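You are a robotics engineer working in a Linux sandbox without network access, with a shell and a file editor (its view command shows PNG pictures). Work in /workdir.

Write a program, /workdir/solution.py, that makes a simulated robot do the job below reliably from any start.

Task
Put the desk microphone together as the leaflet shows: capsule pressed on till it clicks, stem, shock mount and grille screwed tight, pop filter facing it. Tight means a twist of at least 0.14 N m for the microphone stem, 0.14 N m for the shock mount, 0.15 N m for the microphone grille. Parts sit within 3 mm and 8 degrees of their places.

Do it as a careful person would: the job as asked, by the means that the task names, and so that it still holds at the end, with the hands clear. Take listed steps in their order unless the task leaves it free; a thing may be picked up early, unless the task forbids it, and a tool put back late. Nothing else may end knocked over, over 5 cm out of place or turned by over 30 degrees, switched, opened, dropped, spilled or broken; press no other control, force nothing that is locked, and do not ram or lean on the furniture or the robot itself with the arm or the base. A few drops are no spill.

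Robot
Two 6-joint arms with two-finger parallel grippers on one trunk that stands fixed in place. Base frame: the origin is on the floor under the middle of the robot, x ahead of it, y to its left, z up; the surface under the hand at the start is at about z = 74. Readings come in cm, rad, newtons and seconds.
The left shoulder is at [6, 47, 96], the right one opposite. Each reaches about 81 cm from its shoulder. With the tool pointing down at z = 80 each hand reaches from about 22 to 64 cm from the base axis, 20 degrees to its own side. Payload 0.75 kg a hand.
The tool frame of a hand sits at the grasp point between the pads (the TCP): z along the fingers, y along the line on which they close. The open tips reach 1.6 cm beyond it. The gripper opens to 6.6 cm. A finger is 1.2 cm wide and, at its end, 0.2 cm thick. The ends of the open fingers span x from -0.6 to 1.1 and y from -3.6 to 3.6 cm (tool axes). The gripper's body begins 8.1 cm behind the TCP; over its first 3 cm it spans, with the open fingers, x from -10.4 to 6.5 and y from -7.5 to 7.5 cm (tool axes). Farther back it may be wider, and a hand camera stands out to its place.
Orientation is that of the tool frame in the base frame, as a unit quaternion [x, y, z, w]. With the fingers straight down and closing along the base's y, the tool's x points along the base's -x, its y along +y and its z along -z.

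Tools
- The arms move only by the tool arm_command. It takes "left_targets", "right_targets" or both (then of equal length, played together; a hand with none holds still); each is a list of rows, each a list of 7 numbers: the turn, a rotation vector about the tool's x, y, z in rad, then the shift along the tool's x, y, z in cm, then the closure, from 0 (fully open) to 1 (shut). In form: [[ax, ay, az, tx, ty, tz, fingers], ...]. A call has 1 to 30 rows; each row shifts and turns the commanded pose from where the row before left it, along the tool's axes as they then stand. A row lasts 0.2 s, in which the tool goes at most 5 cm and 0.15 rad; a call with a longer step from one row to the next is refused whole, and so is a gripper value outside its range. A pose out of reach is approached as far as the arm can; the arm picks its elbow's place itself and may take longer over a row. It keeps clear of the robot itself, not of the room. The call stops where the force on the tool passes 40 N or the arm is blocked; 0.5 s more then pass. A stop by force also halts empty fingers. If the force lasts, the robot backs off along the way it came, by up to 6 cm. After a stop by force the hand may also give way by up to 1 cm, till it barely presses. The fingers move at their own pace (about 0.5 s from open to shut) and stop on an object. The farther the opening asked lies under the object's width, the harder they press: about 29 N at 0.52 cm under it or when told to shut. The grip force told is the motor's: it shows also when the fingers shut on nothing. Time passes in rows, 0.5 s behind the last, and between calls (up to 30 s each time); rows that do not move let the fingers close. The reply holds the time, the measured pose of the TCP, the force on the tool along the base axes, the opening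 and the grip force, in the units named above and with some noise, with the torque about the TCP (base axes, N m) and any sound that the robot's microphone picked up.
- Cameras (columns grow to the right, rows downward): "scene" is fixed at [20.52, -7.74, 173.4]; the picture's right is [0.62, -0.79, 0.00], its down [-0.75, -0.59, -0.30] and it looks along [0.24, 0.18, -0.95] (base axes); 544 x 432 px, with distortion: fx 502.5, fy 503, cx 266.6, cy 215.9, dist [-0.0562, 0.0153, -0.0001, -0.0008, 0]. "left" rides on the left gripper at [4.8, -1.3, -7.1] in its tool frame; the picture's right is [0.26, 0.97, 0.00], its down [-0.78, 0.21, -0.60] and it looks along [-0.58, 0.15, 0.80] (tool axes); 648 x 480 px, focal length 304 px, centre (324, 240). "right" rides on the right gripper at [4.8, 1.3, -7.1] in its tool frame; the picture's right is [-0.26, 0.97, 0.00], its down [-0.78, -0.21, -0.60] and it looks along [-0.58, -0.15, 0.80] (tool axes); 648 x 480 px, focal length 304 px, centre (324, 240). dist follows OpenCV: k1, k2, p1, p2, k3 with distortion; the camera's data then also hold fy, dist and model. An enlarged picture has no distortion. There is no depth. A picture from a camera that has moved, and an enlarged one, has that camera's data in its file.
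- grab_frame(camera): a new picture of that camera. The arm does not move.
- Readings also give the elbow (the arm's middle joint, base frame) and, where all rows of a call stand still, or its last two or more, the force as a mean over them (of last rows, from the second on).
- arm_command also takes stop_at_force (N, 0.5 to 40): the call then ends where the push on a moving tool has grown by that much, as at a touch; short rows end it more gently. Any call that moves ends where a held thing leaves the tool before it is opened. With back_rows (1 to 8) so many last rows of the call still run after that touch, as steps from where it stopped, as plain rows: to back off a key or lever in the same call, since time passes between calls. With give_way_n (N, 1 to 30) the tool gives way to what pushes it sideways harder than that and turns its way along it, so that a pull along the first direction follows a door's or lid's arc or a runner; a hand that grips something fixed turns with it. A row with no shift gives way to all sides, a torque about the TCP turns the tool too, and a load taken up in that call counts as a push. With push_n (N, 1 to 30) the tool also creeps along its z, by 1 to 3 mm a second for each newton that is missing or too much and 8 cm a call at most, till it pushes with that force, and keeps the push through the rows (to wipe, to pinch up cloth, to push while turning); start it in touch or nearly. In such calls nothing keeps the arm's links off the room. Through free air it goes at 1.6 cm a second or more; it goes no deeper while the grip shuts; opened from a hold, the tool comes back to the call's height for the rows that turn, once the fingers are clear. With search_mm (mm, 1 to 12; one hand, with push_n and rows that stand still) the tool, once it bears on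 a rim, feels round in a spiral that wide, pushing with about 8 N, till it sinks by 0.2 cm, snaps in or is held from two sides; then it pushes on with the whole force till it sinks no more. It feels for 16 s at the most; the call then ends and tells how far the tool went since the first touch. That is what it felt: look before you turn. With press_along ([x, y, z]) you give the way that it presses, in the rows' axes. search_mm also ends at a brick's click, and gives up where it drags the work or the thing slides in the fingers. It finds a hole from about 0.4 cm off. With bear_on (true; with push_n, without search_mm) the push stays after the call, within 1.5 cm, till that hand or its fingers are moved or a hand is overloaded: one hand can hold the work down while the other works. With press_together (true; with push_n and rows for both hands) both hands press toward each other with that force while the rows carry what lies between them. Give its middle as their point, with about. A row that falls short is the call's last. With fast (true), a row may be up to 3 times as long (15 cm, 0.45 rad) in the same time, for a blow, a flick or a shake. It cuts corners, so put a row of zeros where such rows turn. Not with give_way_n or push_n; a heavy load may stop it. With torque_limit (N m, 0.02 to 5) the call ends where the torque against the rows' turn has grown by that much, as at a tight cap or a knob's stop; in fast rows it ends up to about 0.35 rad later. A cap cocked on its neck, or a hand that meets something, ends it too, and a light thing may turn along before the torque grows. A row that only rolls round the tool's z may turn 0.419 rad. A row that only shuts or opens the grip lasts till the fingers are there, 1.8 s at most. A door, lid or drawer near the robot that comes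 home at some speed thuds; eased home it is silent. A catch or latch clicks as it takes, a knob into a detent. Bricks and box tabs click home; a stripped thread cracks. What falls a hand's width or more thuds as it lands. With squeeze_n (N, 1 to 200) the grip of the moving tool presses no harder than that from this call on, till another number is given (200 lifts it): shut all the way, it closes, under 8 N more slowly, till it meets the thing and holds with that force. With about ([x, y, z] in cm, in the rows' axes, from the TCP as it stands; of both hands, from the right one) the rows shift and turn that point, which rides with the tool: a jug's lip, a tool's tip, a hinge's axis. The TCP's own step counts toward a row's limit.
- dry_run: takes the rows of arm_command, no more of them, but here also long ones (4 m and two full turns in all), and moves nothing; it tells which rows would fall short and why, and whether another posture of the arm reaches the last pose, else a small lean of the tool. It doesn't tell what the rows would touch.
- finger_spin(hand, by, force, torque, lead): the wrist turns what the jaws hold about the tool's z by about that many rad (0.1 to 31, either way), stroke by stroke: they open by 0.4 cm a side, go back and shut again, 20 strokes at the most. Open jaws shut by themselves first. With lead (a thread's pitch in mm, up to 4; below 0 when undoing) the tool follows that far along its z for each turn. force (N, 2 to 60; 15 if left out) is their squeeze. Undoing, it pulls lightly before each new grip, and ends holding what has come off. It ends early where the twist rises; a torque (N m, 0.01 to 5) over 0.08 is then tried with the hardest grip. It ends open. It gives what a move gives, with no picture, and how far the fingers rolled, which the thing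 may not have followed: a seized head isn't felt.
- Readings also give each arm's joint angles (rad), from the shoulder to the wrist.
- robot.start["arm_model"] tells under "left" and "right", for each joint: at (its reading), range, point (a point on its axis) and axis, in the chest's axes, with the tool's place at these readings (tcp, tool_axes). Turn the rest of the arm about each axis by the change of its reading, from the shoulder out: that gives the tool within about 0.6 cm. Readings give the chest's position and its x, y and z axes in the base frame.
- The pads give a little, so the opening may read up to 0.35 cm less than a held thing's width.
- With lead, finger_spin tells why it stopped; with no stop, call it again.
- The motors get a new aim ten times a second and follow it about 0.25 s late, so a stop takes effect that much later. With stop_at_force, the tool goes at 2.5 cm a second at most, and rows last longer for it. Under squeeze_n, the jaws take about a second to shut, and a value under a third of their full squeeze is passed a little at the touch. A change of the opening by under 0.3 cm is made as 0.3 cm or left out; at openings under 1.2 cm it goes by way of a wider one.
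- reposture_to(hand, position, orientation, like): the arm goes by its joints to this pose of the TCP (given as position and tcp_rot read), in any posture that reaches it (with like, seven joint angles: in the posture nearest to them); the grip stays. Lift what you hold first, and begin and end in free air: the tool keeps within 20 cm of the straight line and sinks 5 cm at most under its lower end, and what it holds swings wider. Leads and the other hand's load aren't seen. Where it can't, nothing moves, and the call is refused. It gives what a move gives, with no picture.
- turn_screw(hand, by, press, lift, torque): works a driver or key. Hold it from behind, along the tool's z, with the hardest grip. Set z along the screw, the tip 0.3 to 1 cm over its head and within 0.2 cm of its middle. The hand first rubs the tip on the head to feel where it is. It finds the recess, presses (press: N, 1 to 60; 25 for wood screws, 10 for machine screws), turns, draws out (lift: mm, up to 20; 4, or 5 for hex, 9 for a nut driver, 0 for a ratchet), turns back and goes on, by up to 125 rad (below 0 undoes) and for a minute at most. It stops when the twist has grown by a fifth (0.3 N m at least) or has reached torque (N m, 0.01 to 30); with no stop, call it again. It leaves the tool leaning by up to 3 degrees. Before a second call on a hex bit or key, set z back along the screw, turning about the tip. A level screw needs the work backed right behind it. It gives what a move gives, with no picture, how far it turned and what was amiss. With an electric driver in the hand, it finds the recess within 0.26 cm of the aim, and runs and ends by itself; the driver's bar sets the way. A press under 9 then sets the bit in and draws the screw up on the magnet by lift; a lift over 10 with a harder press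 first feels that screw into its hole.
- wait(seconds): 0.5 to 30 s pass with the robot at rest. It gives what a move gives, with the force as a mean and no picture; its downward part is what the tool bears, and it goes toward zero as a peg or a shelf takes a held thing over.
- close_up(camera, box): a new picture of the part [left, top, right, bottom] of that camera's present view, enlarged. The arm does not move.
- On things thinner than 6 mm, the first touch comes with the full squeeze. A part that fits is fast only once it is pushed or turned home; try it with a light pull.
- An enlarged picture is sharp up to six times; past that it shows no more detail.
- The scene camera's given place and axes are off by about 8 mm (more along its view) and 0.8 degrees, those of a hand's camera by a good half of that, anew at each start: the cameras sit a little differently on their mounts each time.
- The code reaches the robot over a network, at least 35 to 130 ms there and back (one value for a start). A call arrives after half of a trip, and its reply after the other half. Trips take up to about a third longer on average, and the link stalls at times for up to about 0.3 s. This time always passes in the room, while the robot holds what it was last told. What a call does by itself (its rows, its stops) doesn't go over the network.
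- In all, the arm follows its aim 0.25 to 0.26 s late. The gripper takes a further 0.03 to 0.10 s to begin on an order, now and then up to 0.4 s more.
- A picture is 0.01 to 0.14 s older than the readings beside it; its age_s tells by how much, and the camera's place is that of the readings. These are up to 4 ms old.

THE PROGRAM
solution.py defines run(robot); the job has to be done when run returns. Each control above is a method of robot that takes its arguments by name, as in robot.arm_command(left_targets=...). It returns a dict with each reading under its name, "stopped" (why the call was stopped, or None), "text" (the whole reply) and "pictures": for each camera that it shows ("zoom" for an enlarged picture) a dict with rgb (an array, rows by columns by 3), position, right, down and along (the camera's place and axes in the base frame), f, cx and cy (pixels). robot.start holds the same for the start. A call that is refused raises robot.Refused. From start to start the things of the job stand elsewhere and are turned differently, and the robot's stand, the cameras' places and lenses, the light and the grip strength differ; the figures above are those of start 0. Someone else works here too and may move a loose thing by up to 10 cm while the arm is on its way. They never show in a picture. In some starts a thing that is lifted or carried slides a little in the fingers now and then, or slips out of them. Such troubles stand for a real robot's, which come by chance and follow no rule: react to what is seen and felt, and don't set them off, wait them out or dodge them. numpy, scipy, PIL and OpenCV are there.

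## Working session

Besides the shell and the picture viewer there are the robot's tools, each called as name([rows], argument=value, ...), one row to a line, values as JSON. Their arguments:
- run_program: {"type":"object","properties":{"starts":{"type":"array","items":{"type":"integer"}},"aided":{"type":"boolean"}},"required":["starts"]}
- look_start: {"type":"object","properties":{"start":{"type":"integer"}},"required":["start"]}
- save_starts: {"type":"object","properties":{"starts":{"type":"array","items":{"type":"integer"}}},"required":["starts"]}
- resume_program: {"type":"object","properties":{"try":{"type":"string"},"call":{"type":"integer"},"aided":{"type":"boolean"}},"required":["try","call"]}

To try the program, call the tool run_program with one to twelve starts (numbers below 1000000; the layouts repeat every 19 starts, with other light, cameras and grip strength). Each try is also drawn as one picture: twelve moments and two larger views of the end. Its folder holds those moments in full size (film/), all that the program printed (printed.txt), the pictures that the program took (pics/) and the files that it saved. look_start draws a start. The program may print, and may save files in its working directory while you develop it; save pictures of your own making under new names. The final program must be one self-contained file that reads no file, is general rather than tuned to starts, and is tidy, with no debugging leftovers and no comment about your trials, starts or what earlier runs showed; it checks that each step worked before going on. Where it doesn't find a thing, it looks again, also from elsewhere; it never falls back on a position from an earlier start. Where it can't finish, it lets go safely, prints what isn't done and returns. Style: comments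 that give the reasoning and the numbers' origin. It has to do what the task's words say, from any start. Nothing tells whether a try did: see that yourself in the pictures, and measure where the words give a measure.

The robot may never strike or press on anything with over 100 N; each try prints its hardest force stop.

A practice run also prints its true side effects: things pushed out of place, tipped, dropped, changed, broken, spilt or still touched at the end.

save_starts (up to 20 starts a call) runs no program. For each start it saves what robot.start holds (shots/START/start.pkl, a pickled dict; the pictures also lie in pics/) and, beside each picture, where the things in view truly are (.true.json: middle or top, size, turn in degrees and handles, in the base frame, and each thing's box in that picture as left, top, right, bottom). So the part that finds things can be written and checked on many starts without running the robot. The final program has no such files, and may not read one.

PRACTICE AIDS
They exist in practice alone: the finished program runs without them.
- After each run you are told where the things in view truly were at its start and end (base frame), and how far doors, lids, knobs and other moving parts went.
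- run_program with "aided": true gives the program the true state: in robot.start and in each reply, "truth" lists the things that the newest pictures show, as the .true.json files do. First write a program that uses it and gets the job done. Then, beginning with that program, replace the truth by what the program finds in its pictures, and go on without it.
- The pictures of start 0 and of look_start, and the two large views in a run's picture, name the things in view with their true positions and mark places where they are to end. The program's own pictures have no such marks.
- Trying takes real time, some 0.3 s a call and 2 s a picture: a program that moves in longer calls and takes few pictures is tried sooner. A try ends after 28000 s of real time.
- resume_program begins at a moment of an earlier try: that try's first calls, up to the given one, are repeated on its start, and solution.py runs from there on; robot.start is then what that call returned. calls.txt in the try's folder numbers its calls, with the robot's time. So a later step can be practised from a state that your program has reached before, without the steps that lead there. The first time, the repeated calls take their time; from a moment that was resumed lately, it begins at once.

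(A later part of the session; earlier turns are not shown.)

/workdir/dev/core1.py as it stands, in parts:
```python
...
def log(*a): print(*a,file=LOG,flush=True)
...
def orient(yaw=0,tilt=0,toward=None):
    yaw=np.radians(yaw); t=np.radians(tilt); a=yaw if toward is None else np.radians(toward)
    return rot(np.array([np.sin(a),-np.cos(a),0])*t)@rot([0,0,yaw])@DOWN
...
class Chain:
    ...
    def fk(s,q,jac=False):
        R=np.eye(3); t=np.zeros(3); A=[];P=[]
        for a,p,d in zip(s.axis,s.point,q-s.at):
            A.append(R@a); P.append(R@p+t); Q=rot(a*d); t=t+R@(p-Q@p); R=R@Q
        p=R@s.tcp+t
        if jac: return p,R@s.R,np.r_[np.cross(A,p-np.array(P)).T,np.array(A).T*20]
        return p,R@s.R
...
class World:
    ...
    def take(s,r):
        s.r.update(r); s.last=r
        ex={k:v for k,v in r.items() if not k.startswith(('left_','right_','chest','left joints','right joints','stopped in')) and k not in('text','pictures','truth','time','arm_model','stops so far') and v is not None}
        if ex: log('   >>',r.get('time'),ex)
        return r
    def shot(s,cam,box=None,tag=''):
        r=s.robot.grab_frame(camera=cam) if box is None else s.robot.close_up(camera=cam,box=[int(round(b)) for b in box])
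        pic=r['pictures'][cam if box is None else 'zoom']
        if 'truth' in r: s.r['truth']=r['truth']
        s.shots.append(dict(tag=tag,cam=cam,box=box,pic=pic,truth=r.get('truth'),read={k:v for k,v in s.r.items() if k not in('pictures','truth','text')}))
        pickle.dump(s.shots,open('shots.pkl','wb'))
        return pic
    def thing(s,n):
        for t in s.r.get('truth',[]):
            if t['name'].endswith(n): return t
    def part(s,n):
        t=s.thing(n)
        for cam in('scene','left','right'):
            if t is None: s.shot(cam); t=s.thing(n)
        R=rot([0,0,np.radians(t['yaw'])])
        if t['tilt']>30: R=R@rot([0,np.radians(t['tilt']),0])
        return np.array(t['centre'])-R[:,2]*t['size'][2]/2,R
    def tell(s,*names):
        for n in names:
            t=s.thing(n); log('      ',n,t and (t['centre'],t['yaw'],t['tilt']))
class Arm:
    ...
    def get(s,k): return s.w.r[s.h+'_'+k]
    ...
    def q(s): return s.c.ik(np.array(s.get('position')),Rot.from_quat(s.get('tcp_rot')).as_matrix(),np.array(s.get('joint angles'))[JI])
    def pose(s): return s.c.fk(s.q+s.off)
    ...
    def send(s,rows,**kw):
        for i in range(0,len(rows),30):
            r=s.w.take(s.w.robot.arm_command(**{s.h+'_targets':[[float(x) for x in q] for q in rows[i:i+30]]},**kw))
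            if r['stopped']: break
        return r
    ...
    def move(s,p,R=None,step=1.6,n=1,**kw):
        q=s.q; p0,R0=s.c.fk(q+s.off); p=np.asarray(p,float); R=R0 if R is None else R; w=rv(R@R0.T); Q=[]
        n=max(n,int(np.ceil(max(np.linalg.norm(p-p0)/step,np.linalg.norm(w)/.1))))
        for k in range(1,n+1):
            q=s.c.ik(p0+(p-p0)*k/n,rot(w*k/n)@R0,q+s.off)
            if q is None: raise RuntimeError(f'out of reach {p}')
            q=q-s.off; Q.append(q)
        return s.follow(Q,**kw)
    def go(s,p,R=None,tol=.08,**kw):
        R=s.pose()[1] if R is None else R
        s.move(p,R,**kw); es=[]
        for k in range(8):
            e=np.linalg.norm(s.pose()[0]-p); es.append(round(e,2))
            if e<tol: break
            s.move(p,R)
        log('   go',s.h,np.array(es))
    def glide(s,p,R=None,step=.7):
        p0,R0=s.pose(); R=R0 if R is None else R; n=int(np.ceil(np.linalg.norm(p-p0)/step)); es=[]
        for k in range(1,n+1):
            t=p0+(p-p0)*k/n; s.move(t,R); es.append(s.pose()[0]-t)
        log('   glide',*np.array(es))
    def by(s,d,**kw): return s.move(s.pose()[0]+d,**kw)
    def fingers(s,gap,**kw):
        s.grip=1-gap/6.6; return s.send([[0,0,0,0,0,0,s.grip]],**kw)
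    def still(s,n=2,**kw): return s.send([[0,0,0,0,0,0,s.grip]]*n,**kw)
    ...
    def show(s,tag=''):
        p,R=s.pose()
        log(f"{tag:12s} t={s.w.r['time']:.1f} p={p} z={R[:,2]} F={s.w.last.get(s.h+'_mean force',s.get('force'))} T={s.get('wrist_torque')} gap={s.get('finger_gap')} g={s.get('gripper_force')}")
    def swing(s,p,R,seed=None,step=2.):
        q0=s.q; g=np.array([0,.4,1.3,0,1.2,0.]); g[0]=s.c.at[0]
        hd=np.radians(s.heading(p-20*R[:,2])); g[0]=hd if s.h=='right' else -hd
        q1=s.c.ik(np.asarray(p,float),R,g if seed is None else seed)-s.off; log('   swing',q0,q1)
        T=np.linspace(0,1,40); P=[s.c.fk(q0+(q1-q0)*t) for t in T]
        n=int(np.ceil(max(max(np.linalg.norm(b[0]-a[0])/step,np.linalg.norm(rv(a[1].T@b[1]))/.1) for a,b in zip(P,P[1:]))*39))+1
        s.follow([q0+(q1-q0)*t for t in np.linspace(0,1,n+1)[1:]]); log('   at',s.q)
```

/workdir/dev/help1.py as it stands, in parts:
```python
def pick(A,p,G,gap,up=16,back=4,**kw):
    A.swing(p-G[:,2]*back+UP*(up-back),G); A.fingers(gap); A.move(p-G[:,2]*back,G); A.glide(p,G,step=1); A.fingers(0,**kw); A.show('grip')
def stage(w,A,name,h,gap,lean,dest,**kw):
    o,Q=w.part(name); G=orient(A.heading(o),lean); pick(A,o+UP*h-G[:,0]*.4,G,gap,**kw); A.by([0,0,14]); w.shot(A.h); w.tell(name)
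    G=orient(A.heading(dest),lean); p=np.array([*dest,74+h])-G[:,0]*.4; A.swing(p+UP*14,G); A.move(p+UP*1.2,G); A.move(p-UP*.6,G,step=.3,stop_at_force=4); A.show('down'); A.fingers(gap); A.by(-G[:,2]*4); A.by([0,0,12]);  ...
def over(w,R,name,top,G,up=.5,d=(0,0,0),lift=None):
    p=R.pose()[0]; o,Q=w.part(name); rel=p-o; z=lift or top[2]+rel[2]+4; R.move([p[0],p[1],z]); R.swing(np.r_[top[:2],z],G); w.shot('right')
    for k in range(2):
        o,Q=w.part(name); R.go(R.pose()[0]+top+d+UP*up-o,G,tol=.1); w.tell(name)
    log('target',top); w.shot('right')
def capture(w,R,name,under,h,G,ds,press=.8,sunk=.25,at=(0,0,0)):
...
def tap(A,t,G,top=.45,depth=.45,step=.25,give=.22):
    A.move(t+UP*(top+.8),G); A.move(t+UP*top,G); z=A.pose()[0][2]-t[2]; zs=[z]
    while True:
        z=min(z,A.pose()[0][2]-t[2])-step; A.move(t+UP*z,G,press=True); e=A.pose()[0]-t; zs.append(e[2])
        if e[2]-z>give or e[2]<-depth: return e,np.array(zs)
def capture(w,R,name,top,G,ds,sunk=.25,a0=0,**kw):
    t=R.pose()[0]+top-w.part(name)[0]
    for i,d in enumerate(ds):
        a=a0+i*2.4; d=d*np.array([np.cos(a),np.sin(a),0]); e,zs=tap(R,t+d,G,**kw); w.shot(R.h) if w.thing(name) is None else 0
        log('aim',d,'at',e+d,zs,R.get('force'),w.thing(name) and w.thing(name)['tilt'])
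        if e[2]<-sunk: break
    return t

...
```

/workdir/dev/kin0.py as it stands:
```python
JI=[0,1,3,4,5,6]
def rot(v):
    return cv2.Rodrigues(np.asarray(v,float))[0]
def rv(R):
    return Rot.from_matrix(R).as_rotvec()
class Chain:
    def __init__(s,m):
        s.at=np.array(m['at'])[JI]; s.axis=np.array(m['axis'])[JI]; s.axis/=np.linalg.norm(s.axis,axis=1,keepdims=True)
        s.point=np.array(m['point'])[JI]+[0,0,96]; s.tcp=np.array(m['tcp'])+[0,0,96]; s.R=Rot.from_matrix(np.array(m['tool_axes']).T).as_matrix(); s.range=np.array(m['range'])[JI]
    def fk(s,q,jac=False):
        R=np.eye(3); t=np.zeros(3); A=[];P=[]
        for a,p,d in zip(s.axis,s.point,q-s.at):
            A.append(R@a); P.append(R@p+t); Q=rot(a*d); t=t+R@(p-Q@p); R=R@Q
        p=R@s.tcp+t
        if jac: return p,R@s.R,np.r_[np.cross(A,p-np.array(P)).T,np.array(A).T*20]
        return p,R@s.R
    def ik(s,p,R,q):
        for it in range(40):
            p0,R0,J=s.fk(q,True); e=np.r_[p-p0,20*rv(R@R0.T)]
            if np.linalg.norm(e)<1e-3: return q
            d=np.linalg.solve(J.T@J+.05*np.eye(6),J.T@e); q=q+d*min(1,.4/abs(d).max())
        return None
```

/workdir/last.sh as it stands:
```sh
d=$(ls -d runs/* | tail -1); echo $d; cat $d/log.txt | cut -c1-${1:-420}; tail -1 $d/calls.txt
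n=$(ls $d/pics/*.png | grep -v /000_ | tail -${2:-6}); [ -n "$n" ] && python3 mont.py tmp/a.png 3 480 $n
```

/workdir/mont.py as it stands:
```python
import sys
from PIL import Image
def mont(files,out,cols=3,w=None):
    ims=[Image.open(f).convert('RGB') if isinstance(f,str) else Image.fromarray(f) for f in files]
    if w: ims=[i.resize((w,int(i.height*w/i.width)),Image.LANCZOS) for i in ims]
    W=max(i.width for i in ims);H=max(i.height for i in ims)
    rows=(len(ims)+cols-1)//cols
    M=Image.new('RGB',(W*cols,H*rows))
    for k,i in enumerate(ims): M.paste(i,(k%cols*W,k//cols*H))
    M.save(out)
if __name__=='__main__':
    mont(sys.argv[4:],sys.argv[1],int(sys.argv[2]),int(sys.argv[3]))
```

```bash
cd /workdir; sh last.sh 260 3 | grep -v -e swing -e '   at'
```

```text
runs/032_start1
push         t=591.5 p=[35.93 -7.07 88.38] z=[ 0.01  0.01 -1.  ] F=[-5.2, -5.6, 22.0] T=[-0.15, 0.17, 0.04] gap=4.12 g=33.2
       body ([35.8, -7.1, 86.2], 119.0, 2)
       body ([35.7, -7.3, 86.1], 119.0, 0)
   glide [ 0.16 -0.09  0.18] [ 0.17 -0.1   0.06] [ 0.17 -0.12  0.05] [ 0.08 -0.02  0.02] [ 0.03  0.04 -0.  ]
grip         t=606.6 p=[55.1  -4.12 75.88] z=[ 0.28  0.32 -0.91] F=[-3.84, -3.38, 0.94] T=[0.07, -0.07, -0.02] gap=1.93 g=32.8
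       capsule ([54.7, -4.4, 90.1], -64.0, 0)
   >> 618.3 {'stopped': "stopped in row 6 (right hand): the force on the tool changed by as much as was asked; the commanded pose now lies on the row's line, as far along as the tool got"}
   glide [ 0.02  0.09 -0.05] [-0.02  0.11  0.06] [0.01 0.04 0.11] [-0.01  0.02  0.04]
grip         t=628.4 p=[ 51.9  -40.11  75.93] z=[ 0.  0. -1.] F=[-2.42, -0.55, 1.29] T=[-0.01, -0.08, 0.0] gap=1.93 g=33.1
       capsule ([51.4, -40.2, 74.9], -95.0, 0)
   go right [0.18 0.15 0.14 0.04]
       capsule ([35.7, -7.4, 93.1], -65.0, 0)
   go right [0.17 0.07]
       capsule ([35.7, -7.3, 93.1], -65.0, 0)
target [35.7  -7.3  90.65]
aim [0.3 0.  0. ] at [0.43 0.07 0.06] [0.39 0.11 0.07 0.06] [-0.6, 0.1, 12.2] 0
aim [-0.22  0.2   0.  ] at [-0.19  0.23  0.06] [0.48 0.39 0.06 0.06] [0.9, 1.0, 8.6] 1
aim [ 0.02 -0.25  0.  ] at [ 0.12 -0.12  0.08] [0.55 0.24 0.13 0.08] [1.0, 1.5, 4.2] 1
aim [0.15 0.2  0.  ] at [0.28 0.34 0.06] [0.31 0.08 0.06] [-0.5, -0.2, 11.1] 1
aim [-0.2  -0.03  0.  ] at [-0.09  0.14  0.07] [0.67 0.36 0.14 0.06 0.07] [-0.1, -0.6, 11.5] 1
aim [ 0.17 -0.11  0.  ] at [ 0.21 -0.04  0.07] [0.51 0.15 0.08 0.07] [0.8, 0.7, 12.1] 1
aim [-0.05  0.19  0.  ] at [ 0.07  0.26 -0.53] [ 0.4   0.08 -0.08 -0.46 -0.53 -0.53] [-0.2, -1.5, 14.2] 1
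       capsule ([35.8, -7.1, 91.0], -65.0, 1)
       body ([35.7, -7.2, 86.1], 120.0, 1)
push         t=671.1 p=[36.01 -6.95 92.24] z=[ 0.01  0.01 -1.  ] F=[-1.2, -3.1, 11.1] T=[-0.04, 0.06, 0.01] gap=1.93 g=33.2
       capsule ([35.8, -7.1, 91.0], -65.0, 1)
       body ([35.7, -7.2, 86.1], 120.0, 1)
push         t=672.3 p=[36.07 -6.9  92.25] z=[ 0.01  0.01 -1.  ] F=[-1.6, -1.8, 13.7] T=[-0.17, 0.11, -0.01] gap=1.93 g=32.8
       capsule ([35.8, -7.0, 91.0], -65.0, 1)
       body ([35.7, -7.1, 86.1], 120.0, 1)
push         t=673.5 p=[36.1  -6.8  92.22] z=[ 0.03  0.03 -1.  ] F=[-1.9, -2.2, 15.8] T=[-0.13, 0.08, 0.01] gap=1.93 g=33.0
       capsule ([35.9, -6.9, 91.1], -64.0, 2)
       body ([35.8, -7.1, 86.2], 120.0, 2)
push         t=674.6 p=[36.17 -6.71 92.16] z=[ 0.04  0.04 -1.  ] F=[-2.5, -3.1, 17.1] T=[-0.13, 0.08, 0.0] gap=1.93 g=33.0
       capsule ([35.9, -6.9, 91.1], -64.0, 4)
       body ([35.8, -7.1, 86.2], 120.0, 3)
push         t=675.8 p=[36.33 -6.53 91.94] z=[ 0.05  0.06 -1.  ] F=[-1.6, -3.2, 19.0] T=[-0.13, 0.11, 0.02] gap=1.93 g=32.8
       capsule ([36.0, -6.7, 91.1], -63.0, 6)
       body ([35.8, -7.1, 86.2], 120.0, 4)
367 675.8 s arm_command
```

View /workdir/tmp/a.png

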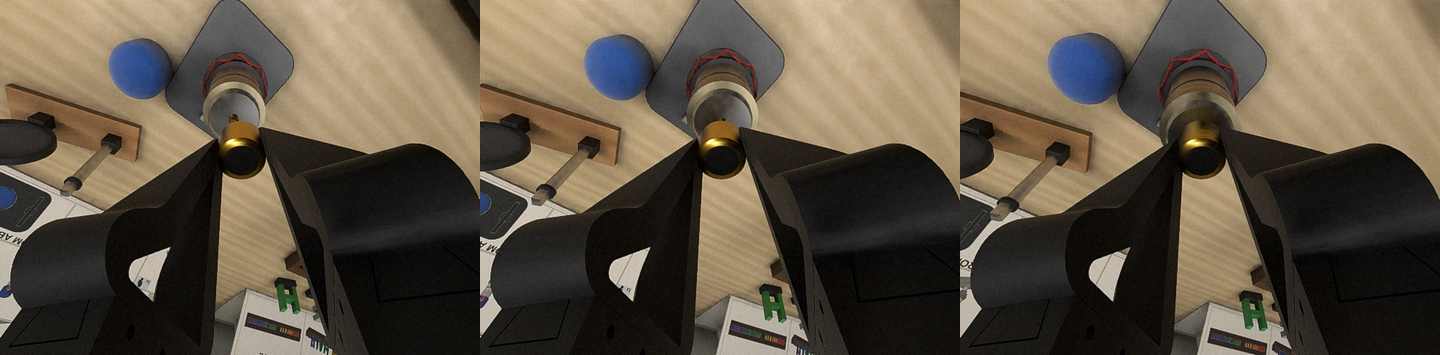

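```bash
cd /workdir; python3 - <<E
import pickle,numpy as np,cv2
from scipy.spatial.transform import Rotation as Rot
exec(open('dev/kin0.py').read())
np.set_printoptions(suppress=True,linewidth=200,precision=2)
c=Chain(pickle.load(open('shots/1/start.pkl','rb'))['arm_model']['right'])
D=pickle.load(open('runs/020_start1/id.pkl','rb'))[:81]
E=np.array([d[1]-d[2] for d in D]); tau=np.array([c.fk(d[2],True)[2][:3].T@d[5]/100 for d in D])
for j in range(3): print(j,np.polyfit(E[:,j],tau[:,j],1),np.corrcoef(E[:,j],tau[:,j])[0,1])
E
grep -n . runs/032_start1/calls.txt | tail -12
cat > dev/exp1.py <<'E'
def run(robot):
    w=World(robot,1); L,A=w.L,w.R; R=A; w.shot('right')
    for f in(8,12,16,20,25,30):
        R.still(3,push_n=f); R.show(f'push {f}'); w.tell('capsule','body')
        if 'click' in w.last['text']: log(w.last['text'][-200:]); break
E
cat dev/core1.py dev/help1.py dev/exp1.py > solution.py
```

```text
0 [-1.57 -0.03] -0.020377424459584518
1 [-20.91  -0.37] -0.662511042240644
2 [-20.1   -0.23] -0.23228855978737
356:356 666.1 s arm_command
357:357 666.8 s arm_command
358:358 667.6 s arm_command
359:359 668.4 s arm_command
360:360 669.1 s arm_command
361:361 669.9 s arm_command
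362:362 669.9 s grab_frame
363:363 671.1 s arm_command
364:364 672.3 s arm_command
365:365 673.5 s arm_command
366:366 674.6 s arm_command
367:367 675.8 s arm_command
```

resume_program(try="032_start1", call=362, aided=true)

```text
start 1: the program ran to its end; ended at 677 s after 7 calls; force stops 0; side effects: mic body is still touched; mic capsule is still touched; picture: runs/033_start1/film.png
truly, at the start (base frame, cm): microphone base middle [43.3, -2.9, 75.6], turned 86.0 degrees; microphone body middle [62.6, -7.8, 78.6], turned 104.0 degrees; foam windshield middle [41.4, -15.4, 76.8], turned -94.0 degrees; pop filter post middle [52.8, -16.1, 81.0], turned -76.0 degrees; pop filter middle [54.8, -24.3, 80.2], turned -76.0 degrees; microphone stem middle [48.9, 17.6, 75.2], turned 83.0 degrees; shock mount middle [67.9, 20.7, 76.2], turned -75.0 degrees; microphone capsule middle [54.7, -4.5, 74.9], turned -64.0 degrees; microphone grille middle [41.7, 11.9, 76.2], turned -143.0 degrees; peg board middle [54.0, -20.9, 75.2], turned -76.0 degrees; red sign letter middle [47.5, 26.0, 77.6], turned -98.0 degrees
truly, at the end (base frame, cm): microphone base middle [37.3, -7.4, 75.6], turned 86.0 degrees; microphone body middle [35.8, -7.1, 86.1], turned 120.0 degrees; foam windshield middle [41.3, -16.0, 76.8], turned -92.0 degrees; pop filter post middle [52.8, -16.1, 81.0], turned -76.0 degrees; pop filter middle [54.8, -24.3, 80.2], turned -76.0 degrees; microphone stem middle [35.7, -7.2, 78.5], turned -178.0 degrees; shock mount middle [35.7, -7.2, 82.1], turned -153.0 degrees; microphone capsule middle [35.8, -7.0, 91.1], turned -61.0 degrees; microphone grille middle [41.7, 11.9, 76.2], turned -143.0 degrees; peg board middle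 [54.0, -20.9, 75.2], turned -76.0 degrees; red sign letter middle [47.5, 26.0, 77.6], turned -98.0 degrees; pink sign letter middle [48.0, 35.5, 77.6], turned -75.0 degrees; purple sign letter middle [47.5, 45.0, 77.6], turned -102.0 degrees; microphone leaflet middle [78.4, -13.7, 87.3], turned -95.0 degrees; orange sign letter middle [48.0, 54.5, 77.6], turned 80.0 degrees
```

```bash
cd /workdir; sh last.sh 260 3 | grep -v -e swing -e '   at'
```

```text
runs/033_start1
push 8       t=671.2 p=[35.99 -6.97 92.27] z=[ 0.01  0.01 -1.  ] F=[-0.19, -0.77, 11.21] T=[0.05, -0.02, 0.01] gap=1.93 g=33.0
       capsule ([35.8, -7.1, 91.0], -65.0, 1)
       body ([35.7, -7.2, 86.1], 120.0, 1)
push 12      t=672.3 p=[36.   -6.96 92.26] z=[ 0.01  0.01 -1.  ] F=[0.16, -0.86, 9.65] T=[-0.1, 0.06, -0.02] gap=1.93 g=32.6
       capsule ([35.8, -7.1, 91.0], -65.0, 1)
       body ([35.7, -7.2, 86.1], 120.0, 1)
push 16      t=673.5 p=[36.02 -6.95 92.23] z=[ 0.01  0.01 -1.  ] F=[-0.36, -1.4, 14.9] T=[-0.08, 0.02, 0.01] gap=1.93 g=33.0
       capsule ([35.8, -7.1, 91.0], -65.0, 1)
       body ([35.7, -7.2, 86.1], 120.0, 1)
push 20      t=674.6 p=[36.07 -6.88 92.11] z=[ 0.01  0.02 -1.  ] F=[-0.87, -1.96, 16.58] T=[-0.15, 0.1, -0.03] gap=1.93 g=33.0
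       capsule ([35.8, -7.0, 91.0], -64.0, 2)
       body ([35.7, -7.1, 86.1], 120.0, 1)
push 25      t=675.8 p=[36.12 -6.8  91.76] z=[ 0.02  0.02 -1.  ] F=[-1.54, -2.71, 18.37] T=[-0.16, 0.07, 0.06] gap=1.93 g=33.1
       capsule ([35.8, -7.0, 91.0], -63.0, 3)
       body ([35.7, -7.1, 86.1], 120.0, 1)
push 30      t=677.0 p=[36.21 -6.76 91.66] z=[ 0.03  0.03 -1.  ] F=[-3.22, -5.9, 28.09] T=[-0.56, 0.2, 0.01] gap=1.87 g=32.8
       capsule ([35.8, -7.0, 91.1], -61.0, 2)
       body ([35.8, -7.1, 86.1], 120.0, 1)
369 677.0 s arm_command
```

```bash
cd /workdir; cat > dev/exp1.py <<'E'
def run(robot):
    w=World(robot,1); L,A=w.L,w.R; R=A; w.shot('right'); G=orient(50)
    R.by(UP*.02); R.fingers(3); R.by(UP*3); R.fingers(0); w.shot('right'); w.tell('capsule','body')
    o,Q=w.part('capsule'); t=o+UP*(1.8+1.6)-G[:,0]*.6; e,zs=tap(R,t,G); log(e,zs)
    for f in(8,12,16,20,25,30):
        R.still(5,push_n=f); R.show(f'push {f}'); w.tell('capsule','body')
        if 'click' in w.last['text']: log(w.last['text'][-200:]); break
    w.shot('right')
E
cat dev/core1.py dev/help1.py dev/exp1.py > solution.py
```

```text
(no output)
```

resume_program(try="032_start1", call=362, aided=true)

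```text
start 1: the program ran to its end; ended at 686 s after 17 calls; force stops 0; side effects: mic capsule is still touched; picture: runs/034_start1/film.png
truly, at the start (base frame, cm): microphone base middle [43.3, -2.9, 75.6], turned 86.0 degrees; microphone body middle [62.6, -7.8, 78.6], turned 104.0 degrees; foam windshield middle [41.4, -15.4, 76.8], turned -94.0 degrees; pop filter post middle [52.8, -16.1, 81.0], turned -76.0 degrees; pop filter middle [54.8, -24.3, 80.2], turned -76.0 degrees; microphone stem middle [48.9, 17.6, 75.2], turned 83.0 degrees; shock mount middle [67.9, 20.7, 76.2], turned -75.0 degrees; microphone capsule middle [54.7, -4.5, 74.9], turned -64.0 degrees; microphone grille middle [41.7, 11.9, 76.2], turned -143.0 degrees; peg board middle [54.0, -20.9, 75.2], turned -76.0 degrees; red sign letter middle [47.5, 26.0, 77.6], turned -98.0 degrees
truly, at the end (base frame, cm): microphone base middle [37.3, -7.4, 75.6], turned 86.0 degrees; microphone body middle [35.8, -7.1, 86.2], turned 120.0 degrees; foam windshield middle [41.3, -16.0, 76.8], turned -92.0 degrees; pop filter post middle [52.8, -16.1, 81.0], turned -76.0 degrees; pop filter middle [54.8, -24.3, 80.2], turned -76.0 degrees; microphone stem middle [35.7, -7.2, 78.5], turned -178.0 degrees; shock mount middle [35.7, -7.2, 82.1], turned -153.0 degrees; microphone capsule middle [35.9, -6.9, 91.0], turned -63.0 degrees; microphone grille middle [41.7, 11.9, 76.2], turned -143.0 degrees; peg board middle [54.0, -20.9, 75.2], turned -76.0 degrees; red sign letter middle [47.5, 26.0, 77.6], turned -98.0 degrees; pink sign letter middle [48.0, 35.5, 77.6], turned -75.0 degrees; purple sign letter middle [47.5, 45.0, 77.6], turned -102.0 degrees; orange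 sign letter middle [48.0, 54.5, 77.6], turned 80.0 degrees; microphone leaflet middle [78.4, -13.7, 87.3], turned -95.0 degrees
```

```bash
cd /workdir; sh last.sh 260 3 | grep -v -e swing -e '   at'
```

```text
runs/034_start1
       capsule ([35.7, -7.3, 91.1], -63.0, 0)
       body ([35.7, -7.2, 86.1], 120.0, 0)
[ 0.02  0.08 -0.07] [ 0.25 -0.06 -0.07]
push 8       t=678.3 p=[36.11 -6.76 93.53] z=[ 0.  0. -1.] F=[0.54, 0.76, 9.59] T=[-0.14, 0.04, 0.0] gap=0.0 g=23.7
       capsule ([35.7, -7.2, 91.0], -63.0, 0)
       body ([35.7, -7.2, 86.1], 120.0, 0)
push 12      t=679.9 p=[36.13 -6.72 93.51] z=[ 0.  0. -1.] F=[0.25, 0.51, 12.16] T=[-0.16, 0.1, 0.01] gap=0.0 g=23.5
       capsule ([35.8, -7.2, 91.0], -63.0, 0)
       body ([35.7, -7.2, 86.1], 120.0, 0)
push 16      t=681.4 p=[36.15 -6.68 93.51] z=[ 0.01  0.01 -1.  ] F=[0.1, 0.19, 15.29] T=[-0.23, 0.11, 0.02] gap=0.0 g=23.1
       capsule ([35.8, -7.1, 91.0], -63.0, 1)
       body ([35.7, -7.2, 86.1], 120.0, 0)
push 20      t=683.0 p=[36.19 -6.62 93.54] z=[ 0.01  0.02 -1.  ] F=[-1.3, -1.86, 19.26] T=[-0.25, 0.15, 0.0] gap=0.0 g=23.1
       capsule ([35.8, -7.1, 91.0], -63.0, 2)
       body ([35.7, -7.2, 86.1], 120.0, 1)
   >> 684.5 {'heard': 'snap'}
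push 25      t=684.5 p=[36.2  -6.56 93.44] z=[ 0.02  0.03 -1.  ] F=[-3.03, -3.89, 23.94] T=[-0.37, 0.22, -0.03] gap=0.0 g=23.2
       capsule ([35.8, -7.0, 90.9], -63.0, 2)
       body ([35.8, -7.1, 86.1], 120.0, 1)
push 30      t=686.1 p=[36.26 -6.47 93.47] z=[ 0.02  0.03 -1.  ] F=[-4.05, -5.26, 30.13] T=[-0.41, 0.21, 0.0] gap=0.0 g=23.0
       capsule ([35.9, -6.9, 91.0], -63.0, 3)
       body ([35.8, -7.1, 86.2], 120.0, 2)
379 686.2 s grab_frame
```

```bash
cd /workdir; cat > dev/exp1.py <<'E'
def run(robot):
    w=World(robot,1); L,A=w.L,w.R; R=A; w.shot('right'); G=orient(50)
    R.by(UP*5); R.swing([30,-35,105],orient(20)); w.shot('scene')
    stage(w,L,'grille',2.3,5.6,0,[30,5]); L.swing([28,28,105],orient(-30))
    o,Q=w.part('grille'); G=orient(60); R.swing([28,-15,102],G); R.swing([24,0,100],G); pick(R,o+UP*2.2,G,5.6,up=10); w.shot('right'); w.tell('grille')
    R.by(UP*8); R.move([26,0,98]);  G=orient(50); top=w.part('body')[0]+UP*8.4; over(w,R,'grille',top,G,up=2.5,lift=98)
    t=capture(w,R,'grille',top,G,(.3,.3,.25,.25,.2,.2,.2,.15,.15,.15,.1,.1,0,0),sunk=.15,depth=.6)
    w.tell('grille','body'); w.shot('right')
    for k in range(2):
        r=w.take(robot.finger_spin(hand='right',by=6,force=15,torque=.2,lead=1.2)); R.show('spin'); w.shot('right'); w.tell('grille','body','mount','base'); log(R.pose()[0]-t)
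        if r['stopped']: break
E
cat dev/core1.py dev/help1.py dev/exp1.py > solution.py; tail -4 runs/034_start1/calls.txt
```

```text
376 683.0 s arm_command
377 684.5 s arm_command
378 686.1 s arm_command
379 686.2 s grab_frame
```

resume_program(try="034_start1", call=377, aided=true)

```text
start 1: the program ran to its end; ended at 796 s after 53 calls; force stops 0; side effects: none; picture: runs/035_start1/film.png
truly, at the start (base frame, cm): microphone base middle [43.3, -2.9, 75.6], turned 86.0 degrees; microphone body middle [62.6, -7.8, 78.6], turned 104.0 degrees; foam windshield middle [41.4, -15.4, 76.8], turned -94.0 degrees; pop filter post middle [52.8, -16.1, 81.0], turned -76.0 degrees; pop filter middle [54.8, -24.3, 80.2], turned -76.0 degrees; microphone stem middle [48.9, 17.6, 75.2], turned 83.0 degrees; shock mount middle [67.9, 20.7, 76.2], turned -75.0 degrees; microphone capsule middle [54.7, -4.5, 74.9], turned -64.0 degrees; microphone grille middle [41.7, 11.9, 76.2], turned -143.0 degrees; peg board middle [54.0, -20.9, 75.2], turned -76.0 degrees; red sign letter middle [47.5, 26.0, 77.6], turned -98.0 degrees
truly, at the end (base frame, cm): microphone base middle [37.3, -7.4, 75.6], turned 86.0 degrees; microphone body middle [35.6, -7.3, 86.1], turned 70.0 degrees; foam windshield middle [41.3, -16.0, 76.8], turned -92.0 degrees; pop filter post middle [52.8, -16.1, 81.0], turned -76.0 degrees; pop filter middle [54.8, -24.3, 80.2], turned -76.0 degrees; microphone stem middle [35.7, -7.2, 78.5], turned -179.0 degrees; shock mount middle [35.7, -7.2, 82.1], turned -154.0 degrees; microphone capsule middle [35.6, -7.3, 90.9], turned -113.0 degrees; microphone grille middle [35.6, -7.3, 91.8], turned -139.0 degrees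; peg board middle [54.0, -20.9, 75.2], turned -76.0 degrees; red sign letter middle [47.5, 26.0, 77.6], turned -98.0 degrees; pink sign letter middle [48.0, 35.5, 77.6], turned -75.0 degrees; purple sign letter middle [47.5, 45.0, 77.6], turned -102.0 degrees; orange sign letter middle [48.0, 54.5, 77.6], turned 80.0 degrees; microphone leaflet middle [78.4, -13.7, 87.3], turned -95.0 degrees
```

```bash
cd /workdir; sh last.sh 260 6 | grep -v -e swing -e '   at' -e glide
```

```text
runs/035_start1
grip         t=701.1 p=[41.97 11.51 76.33] z=[-0. -0. -1.] F=[-1.75, 1.56, 1.16] T=[-0.03, 0.02, 0.0] gap=4.03 g=32.8
       grille ([41.7, 11.8, 90.2], -143.0, 1)
   >> 709.2 {'stopped': "stopped in row 3 (left hand): the force on the tool changed by as much as was asked; the commanded pose now lies on the row's line, as far along as the tool got"}
down         t=709.2 p=[30.08  4.61 77.72] z=[-0.   -0.01 -1.  ] F=[-1.6, 3.6, 3.6] T=[-0.9, -0.43, -0.02] gap=4.03 g=32.4
       grille ([29.9, 5.1, 76.2], -159.0, 0)
grip         t=732.2 p=[29.9   4.96 76.18] z=[-0. -0. -1.] F=[-1.23, -2.9, 2.47] T=[-0.07, 0.09, -0.03] gap=3.99 g=33.2
       grille ([30.0, 5.1, 76.2], -159.0, 0)
   go right [0.18 0.18 0.05]
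       grille ([35.7, -7.3, 94.6], -170.0, 0)
   go right [0.04]
       grille ([35.6, -7.1, 94.5], -170.0, 0)
target [35.7 -7.2 89.9]
aim [0.3 0.  0. ] at [ 0.25  0.12 -0.27] [ 0.4   0.01 -0.16 -0.27] [-0.5, 0.4, 9.4] 2
       grille ([35.9, -7.1, 91.9], -171.0, 2)
       body ([35.8, -7.2, 86.2], 119.0, 2)
   >> 776.2 {'fingers rolled': 6.004, 'strokes': 4}
spin         t=776.2 p=[35.9  -7.09 91.95] z=[-0.   -0.01 -1.  ] F=[1.32, 1.63, 0.71] T=[-0.07, 0.06, -0.02] gap=6.11 g=0.2
       grille ([35.7, -7.3, 91.8], -155.0, 0)
       body ([35.7, -7.3, 86.1], -63.0, 0)
       mount ([35.7, -7.2, 82.1], -153.0, 0)
       base ([37.3, -7.4, 75.6], 86.0, 0)
[ 0.17  0.27 -0.23]
   >> 796.2 {'fingers rolled': 6.004, 'strokes': 3}
spin         t=796.2 p=[35.75 -7.25 91.85] z=[-0.   -0.02 -1.  ] F=[-0.36, -0.35, -0.4] T=[0.02, 0.02, -0.01] gap=6.11 g=0.1
       grille ([35.6, -7.3, 91.8], -139.0, 0)
       body ([35.6, -7.3, 86.1], 70.0, 0)
       mount ([35.7, -7.2, 82.1], -154.0, 0)
       base ([37.3, -7.4, 75.6], 86.0, 0)
[ 0.03  0.11 -0.33]
430 796.2 s grab_frame
```

```bash
cd /workdir; cat > dev/exp1.py <<'E'
def run(robot):
    w=World(robot,1); L,A=w.L,w.R; R=A; w.shot('right'); R.grip=1-6.1/6.6
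    o=w.part('body')[0]; G=orient(-80,88); p=o+UP*5.3-G[:,2]*.2
    L.swing(p-G[:,2]*9+UP*6,G,seed=np.array([.9,0,2,.5,-.6,-.5])); L.fingers(6); w.shot('left'); L.move(p-G[:,2]*4,G); L.glide(p,G,step=1); w.shot('left'); L.fingers(0); L.show('hold'); w.tell('body','base'); w.shot('scene')
    t=R.pose()[0]
    for k in range(4):
        r=w.take(robot.finger_spin(hand='right',by=31,force=15,torque=.2,lead=1.2)); R.show('spin'); L.show(); w.shot('left'); w.tell('grille','body','mount','base'); log(R.pose()[0]-t)
        if r['stopped']: break
    w.shot('scene')
E
cat dev/core1.py dev/help1.py dev/exp1.py > solution.py
```

```text
(no output)
```

resume_program(try="035_start1", call=430, aided=true)

```text
start 1: the program ran to its end; ended at 871 s after 16 calls; force stops 0; side effects: mic body is still touched; picture: runs/036_start1/film.png
truly, at the start (base frame, cm): microphone base middle [43.3, -2.9, 75.6], turned 86.0 degrees; microphone body middle [62.6, -7.8, 78.6], turned 104.0 degrees; foam windshield middle [41.4, -15.4, 76.8], turned -94.0 degrees; pop filter post middle [52.8, -16.1, 81.0], turned -76.0 degrees; pop filter middle [54.8, -24.3, 80.2], turned -76.0 degrees; microphone stem middle [48.9, 17.6, 75.2], turned 83.0 degrees; shock mount middle [67.9, 20.7, 76.2], turned -75.0 degrees; microphone capsule middle [54.7, -4.5, 74.9], turned -64.0 degrees; microphone grille middle [41.7, 11.9, 76.2], turned -143.0 degrees; peg board middle [54.0, -20.9, 75.2], turned -76.0 degrees; red sign letter middle [47.5, 26.0, 77.6], turned -98.0 degrees
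truly, at the end (base frame, cm): microphone base middle [37.3, -7.4, 75.6], turned 86.0 degrees; microphone body middle [35.6, -7.2, 86.1], turned 66.0 degrees; foam windshield middle [41.3, -16.0, 76.8], turned -92.0 degrees; pop filter post middle [52.8, -16.1, 81.0], turned -76.0 degrees; pop filter middle [54.8, -24.3, 80.2], turned -76.0 degrees; shock mount middle [35.6, -7.2, 82.1], turned -154.0 degrees; microphone grille middle [35.7, -7.1, 91.7], turned 33.0 degrees; peg board middle [54.0, -20.9, 75.2], turned -76.0 degrees; red sign letter middle [47.5, 26.0, 77.6], turned -98.0 degrees; microphone leaflet middle [78.4, -13.7, 87.3], turned -95.0 degrees
```

```bash
cd /workdir; sh last.sh 260 6 
```

```text
runs/036_start1
   swing [ 0.75 -0.24  1.85 -0.08  1.5   0.12] [ 0.85  0.5   2.09 -0.76 -1.12  0.26]
   at [ 0.84  0.51  2.09 -0.76 -1.11  0.26]
   glide [ 0.08  0.02 -0.18] [ 0.06  0.04 -0.05] [0.03 0.05 0.06] [-0.09 -0.    0.03]
hold         t=811.3 p=[35.86 -7.04 86.83] z=[ 0.18 -0.98 -0.04] F=[-0.45, 1.84, 1.59] T=[0.03, -0.01, 0.01] gap=3.99 g=33.2
       body ([35.6, -7.2, 86.1], 70.0, 0)
       base ([37.3, -7.4, 75.6], 86.0, 0)
   >> 870.7 {'stopped': 'the twist at the wrist rose to the torque asked for', 'fingers rolled': 9.512, 'strokes': 6}
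spin         t=870.7 p=[35.69 -7.5  90.67] z=[-0.01 -0.02 -1.  ] F=[-0.22, -0.59, -0.19] T=[0.07, 0.0, -0.02] gap=6.11 g=0.0
             t=870.7 p=[35.93 -7.17 86.84] z=[ 0.18 -0.98 -0.03] F=[0.82, -0.73, 1.69] T=[0.08, -0.04, 0.0] gap=3.84 g=28.8
       grille ([35.7, -7.1, 91.7], 33.0, 1)
       body ([35.6, -7.2, 86.1], 66.0, 1)
       mount ([35.6, -7.2, 82.1], -154.0, 0)
       base ([37.3, -7.4, 75.6], 86.0, 0)
[-0.08 -0.3  -1.21]
446 870.8 s grab_frame
```

View /workdir/tmp/a.png

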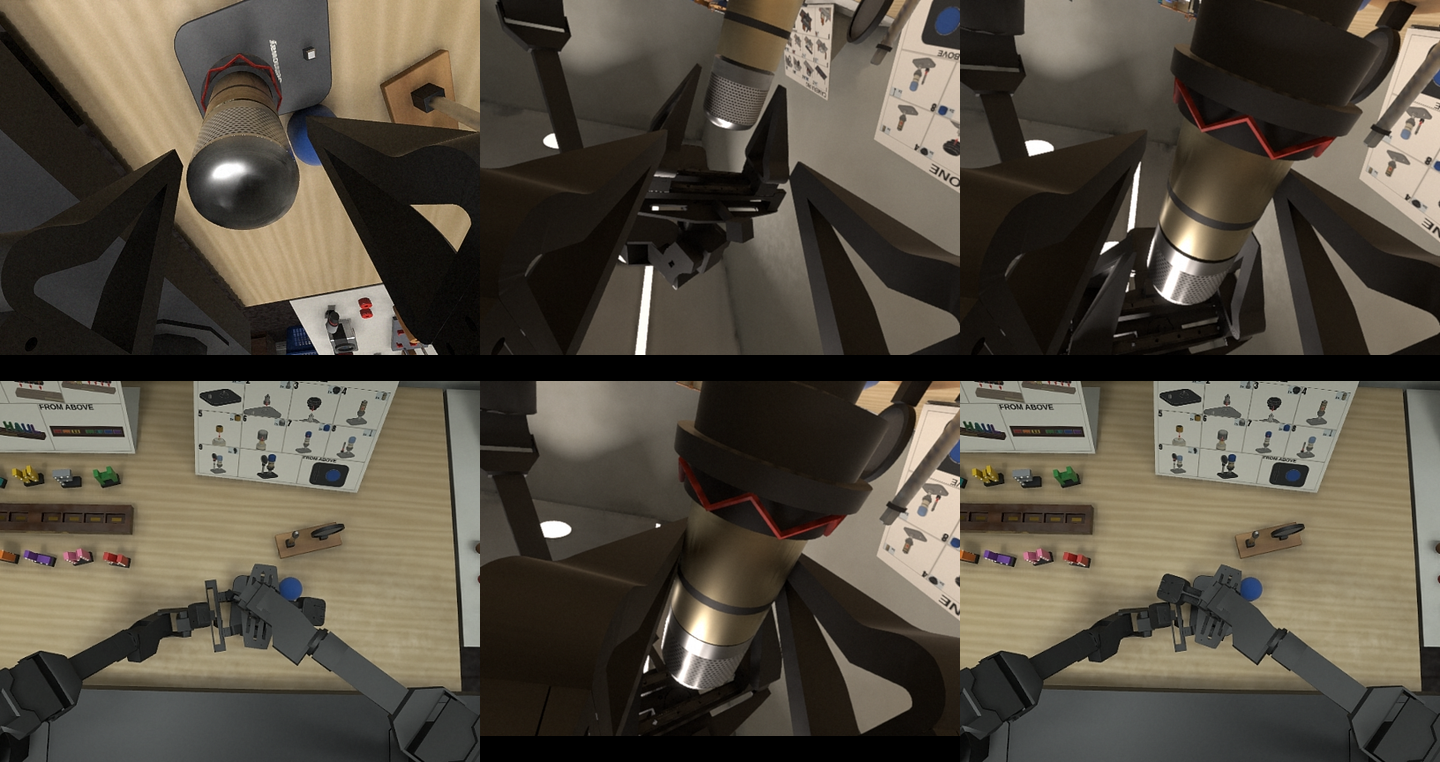

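```bash
cd /workdir; tail -17 runs/036_start1/calls.txt | head -14 | tail -5; cat > dev/exp1.py <<'E'
def run(robot):
    w=World(robot,1); L,A=w.L,w.R; R=A; w.shot('left'); R.grip=1-6.1/6.6
    t=R.pose()[0]
    for k in range(4):
        r=w.take(robot.finger_spin(hand='right',by=31,force=12,torque=.07,lead=1.2)); R.show('spin'); w.shot('left'); w.tell('grille','body'); log(R.pose()[0]-t,R.q)
        if r['stopped']: break
    R.grip=0; R.slack*=0; G=orient(90); R.go(t-UP*.2,G); R.fingers(0); R.show('grip')
    for k in range(24):
        R.send([[0,0,.01,0,0,0,1]]*2); log(k,R.q[5].round(3),R.get('wrist_torque'),L.get('wrist_torque'),w.thing('grille')['yaw'],w.thing('body')['yaw'],R.get('finger_gap'),L.get('finger_gap'))
    w.shot('left',[320,280,480,400])
E
cat dev/core1.py dev/help1.py dev/exp1.py > solution.py
```

```text
439 809.0 s arm_command
440 809.8 s arm_command
441 809.9 s grab_frame
442 811.3 s arm_command
443 811.4 s grab_frame
```

resume_program(try="036_start1", call=443, aided=true)

```text
start 1: the program ran to its end; ended at 912 s after 31 calls; force stops 0; side effects: mic body is still touched; mic grille is still touched; picture: runs/037_start1/film.png
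truly, at the start (base frame, cm): microphone base middle [43.3, -2.9, 75.6], turned 86.0 degrees; microphone body middle [62.6, -7.8, 78.6], turned 104.0 degrees; foam windshield middle [41.4, -15.4, 76.8], turned -94.0 degrees; pop filter post middle [52.8, -16.1, 81.0], turned -76.0 degrees; pop filter middle [54.8, -24.3, 80.2], turned -76.0 degrees; microphone stem middle [48.9, 17.6, 75.2], turned 83.0 degrees; shock mount middle [67.9, 20.7, 76.2], turned -75.0 degrees; microphone capsule middle [54.7, -4.5, 74.9], turned -64.0 degrees; microphone grille middle [41.7, 11.9, 76.2], turned -143.0 degrees; peg board middle [54.0, -20.9, 75.2], turned -76.0 degrees; red sign letter middle [47.5, 26.0, 77.6], turned -98.0 degrees
truly, at the end (base frame, cm): microphone base middle [37.3, -7.4, 75.6], turned 86.0 degrees; microphone body middle [35.6, -7.3, 86.2], turned 71.0 degrees; foam windshield middle [41.3, -16.0, 76.8], turned -92.0 degrees; pop filter post middle [52.8, -16.1, 81.0], turned -76.0 degrees; pop filter middle [54.8, -24.3, 80.2], turned -76.0 degrees; shock mount middle [35.6, -7.3, 82.1], turned -153.0 degrees; microphone grille middle [35.5, -7.4, 91.7], turned -168.0 degrees; peg board middle [54.0, -20.9, 75.2], turned -76.0 degrees; red sign letter middle [47.5, 26.0, 77.6], turned -98.0 degrees; microphone leaflet middle [78.4, -13.7, 87.3], turned -95.0 degrees
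```

```bash
cd /workdir; sh last.sh 260 3 
```

```text
runs/037_start1
   >> 885.8 {'stopped': 'the twist at the wrist rose to the torque asked for', 'fingers rolled': 12.584, 'strokes': 7}
spin         t=885.8 p=[35.72 -7.49 90.55] z=[-0.01 -0.02 -1.  ] F=[0.38, 0.78, 0.09] T=[-0.01, 0.04, 0.01] gap=6.11 g=0.1
       grille ([35.6, -7.3, 91.6], -141.0, 0)
       body ([35.6, -7.3, 86.1], 71.0, 0)
[-0.05 -0.28 -1.35] [ 0.9   0.54  1.29  0.06  1.34 -0.55]
   go right [0.25 0.06]
grip         t=889.0 p=[35.72 -7.19 91.65] z=[ 0.    0.01 -1.  ] F=[1.73, 2.19, -0.07] T=[0.07, 0.08, -0.01] gap=4.03 g=33.3
0 -0.666 [0.03, 0.14, 0.0] [0.07, -0.08, 0.0] -142.0 71.0 4.03 3.95
1 -0.646 [0.07, -0.01, 0.03] [0.12, -0.16, -0.01] -143.0 71.0 4.03 3.95
2 -0.626 [0.09, -0.02, 0.03] [0.14, -0.16, 0.0] -144.0 71.0 4.03 3.95
3 -0.608 [0.08, -0.08, 0.05] [0.06, -0.1, -0.05] -145.0 71.0 4.03 3.95
4 -0.591 [0.04, -0.04, 0.02] [0.15, -0.09, -0.04] -146.0 71.0 4.03 3.95
5 -0.573 [0.08, -0.06, 0.07] [0.13, -0.1, 0.0] -147.0 71.0 4.03 3.95
6 -0.552 [0.06, -0.09, 0.03] [0.11, -0.11, -0.01] -148.0 71.0 4.03 3.95
7 -0.533 [0.05, -0.11, 0.1] [0.11, -0.11, -0.01] -149.0 71.0 4.03 3.95
8 -0.512 [0.08, -0.03, 0.08] [0.15, -0.1, 0.0] -150.0 71.0 4.03 3.95
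9 -0.49 [0.08, -0.08, 0.04] [0.13, -0.13, -0.02] -152.0 71.0 4.03 3.95
10 -0.467 [0.11, -0.1, -0.01] [0.13, -0.1, -0.02] -153.0 71.0 4.03 3.95
11 -0.446 [0.04, -0.1, 0.03] [0.11, -0.16, -0.03] -154.0 71.0 4.03 3.95
12 -0.425 [0.1, -0.07, 0.07] [0.09, -0.12, -0.04] -155.0 71.0 4.03 3.95
13 -0.414 [0.11, -0.09, 0.03] [0.11, -0.08, -0.05] -156.0 71.0 4.03 3.95
14 -0.389 [0.12, -0.08, 0.03] [0.1, -0.13, 0.0] -157.0 71.0 4.03 3.95
15 -0.368 [0.1, -0.11, 0.06] [0.13, -0.15, -0.04] -159.0 71.0 4.03 3.95
16 -0.346 [0.09, -0.05, 0.06] [0.11, -0.12, 0.02] -160.0 71.0 4.03 3.95
17 -0.333 [0.1, -0.09, 0.03] [0.17, -0.14, -0.03] -161.0 71.0 4.01 3.95
18 -0.311 [0.06, -0.09, 0.06] [0.15, -0.1, -0.06] -162.0 71.0 4.01 3.95
19 -0.287 [0.12, -0.06, 0.02] [0.13, -0.15, -0.03] -163.0 71.0 4.01 3.95
20 -0.267 [0.13, -0.08, 0.04] [0.14, -0.18, -0.02] -164.0 71.0 4.01 3.95
21 -0.243 [0.09, -0.06, -0.01] [0.1, -0.17, 0.0] -166.0 71.0 4.01 3.95
22 -0.234 [0.11, -0.05, 0.08] [0.12, -0.16, -0.04] -166.0 71.0 4.01 3.95
23 -0.212 [0.07, -0.06, 0.05] [0.11, -0.2, -0.04] -168.0 71.0 4.01 3.95
474 912.0 s close_up
```

```bash
cd /workdir; cat > dev/exp1.py <<'E'
def run(robot):
    w=World(robot,1); L,A=w.L,w.R; R=A; w.shot('left')
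    t=R.pose()[0]
    def tell(k): log(k,R.q[5].round(3),R.get('wrist_torque'),w.thing('grille')['centre'],w.thing('grille')['yaw'],w.thing('body')['yaw'],R.get('finger_gap'),R.pose()[0]-t)
    done=False
    for s in range(4):
        while R.q[5]<2.5:
            r=R.send([[0,0,.1,0,0,0,1]]*5,torque_limit=.1); tell('run')
            if r['stopped']: done=True; break
        if done: break
        R.fingers(5); R.send([[0,0,-.4,0,0,0,R.grip]]*13); R.go(t); R.fingers(0)
    for k in range(30):
        R.send([[0,0,.01,0,0,0,1]]*(1 if k<15 else 3)); tell(k)
    w.shot('left',[320,280,480,400])
E
cat dev/core1.py dev/help1.py dev/exp1.py > solution.py
```

```text
(no output)
```

resume_program(try="037_start1", call=474, aided=true)

```text
start 1: the program ran to its end; ended at 944 s after 34 calls; force stops 0; side effects: mic body is still touched; mic grille is still touched; picture: runs/038_start1/film.png
truly, at the start (base frame, cm): microphone base middle [43.3, -2.9, 75.6], turned 86.0 degrees; microphone body middle [62.6, -7.8, 78.6], turned 104.0 degrees; foam windshield middle [41.4, -15.4, 76.8], turned -94.0 degrees; pop filter post middle [52.8, -16.1, 81.0], turned -76.0 degrees; pop filter middle [54.8, -24.3, 80.2], turned -76.0 degrees; microphone stem middle [48.9, 17.6, 75.2], turned 83.0 degrees; shock mount middle [67.9, 20.7, 76.2], turned -75.0 degrees; microphone capsule middle [54.7, -4.5, 74.9], turned -64.0 degrees; microphone grille middle [41.7, 11.9, 76.2], turned -143.0 degrees; peg board middle [54.0, -20.9, 75.2], turned -76.0 degrees; red sign letter middle [47.5, 26.0, 77.6], turned -98.0 degrees
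truly, at the end (base frame, cm): microphone base middle [37.1, -7.3, 75.6], turned 85.0 degrees; microphone body middle [35.4, -7.1, 86.2], turned 59.0 degrees; foam windshield middle [41.3, -16.1, 76.8], turned -91.0 degrees; pop filter post middle [52.8, -16.1, 81.0], turned -76.0 degrees; pop filter middle [54.8, -24.3, 80.2], turned -76.0 degrees; shock mount middle [35.5, -7.1, 82.1], turned -155.0 degrees; microphone grille middle [35.4, -7.1, 91.6], turned 128.0 degrees; peg board middle [54.0, -20.9, 75.2], turned -76.0 degrees; red sign letter middle [47.5, 26.0, 77.6], turned -98.0 degrees; microphone leaflet middle [78.4, -13.7, 87.3], turned -95.0 degrees
```

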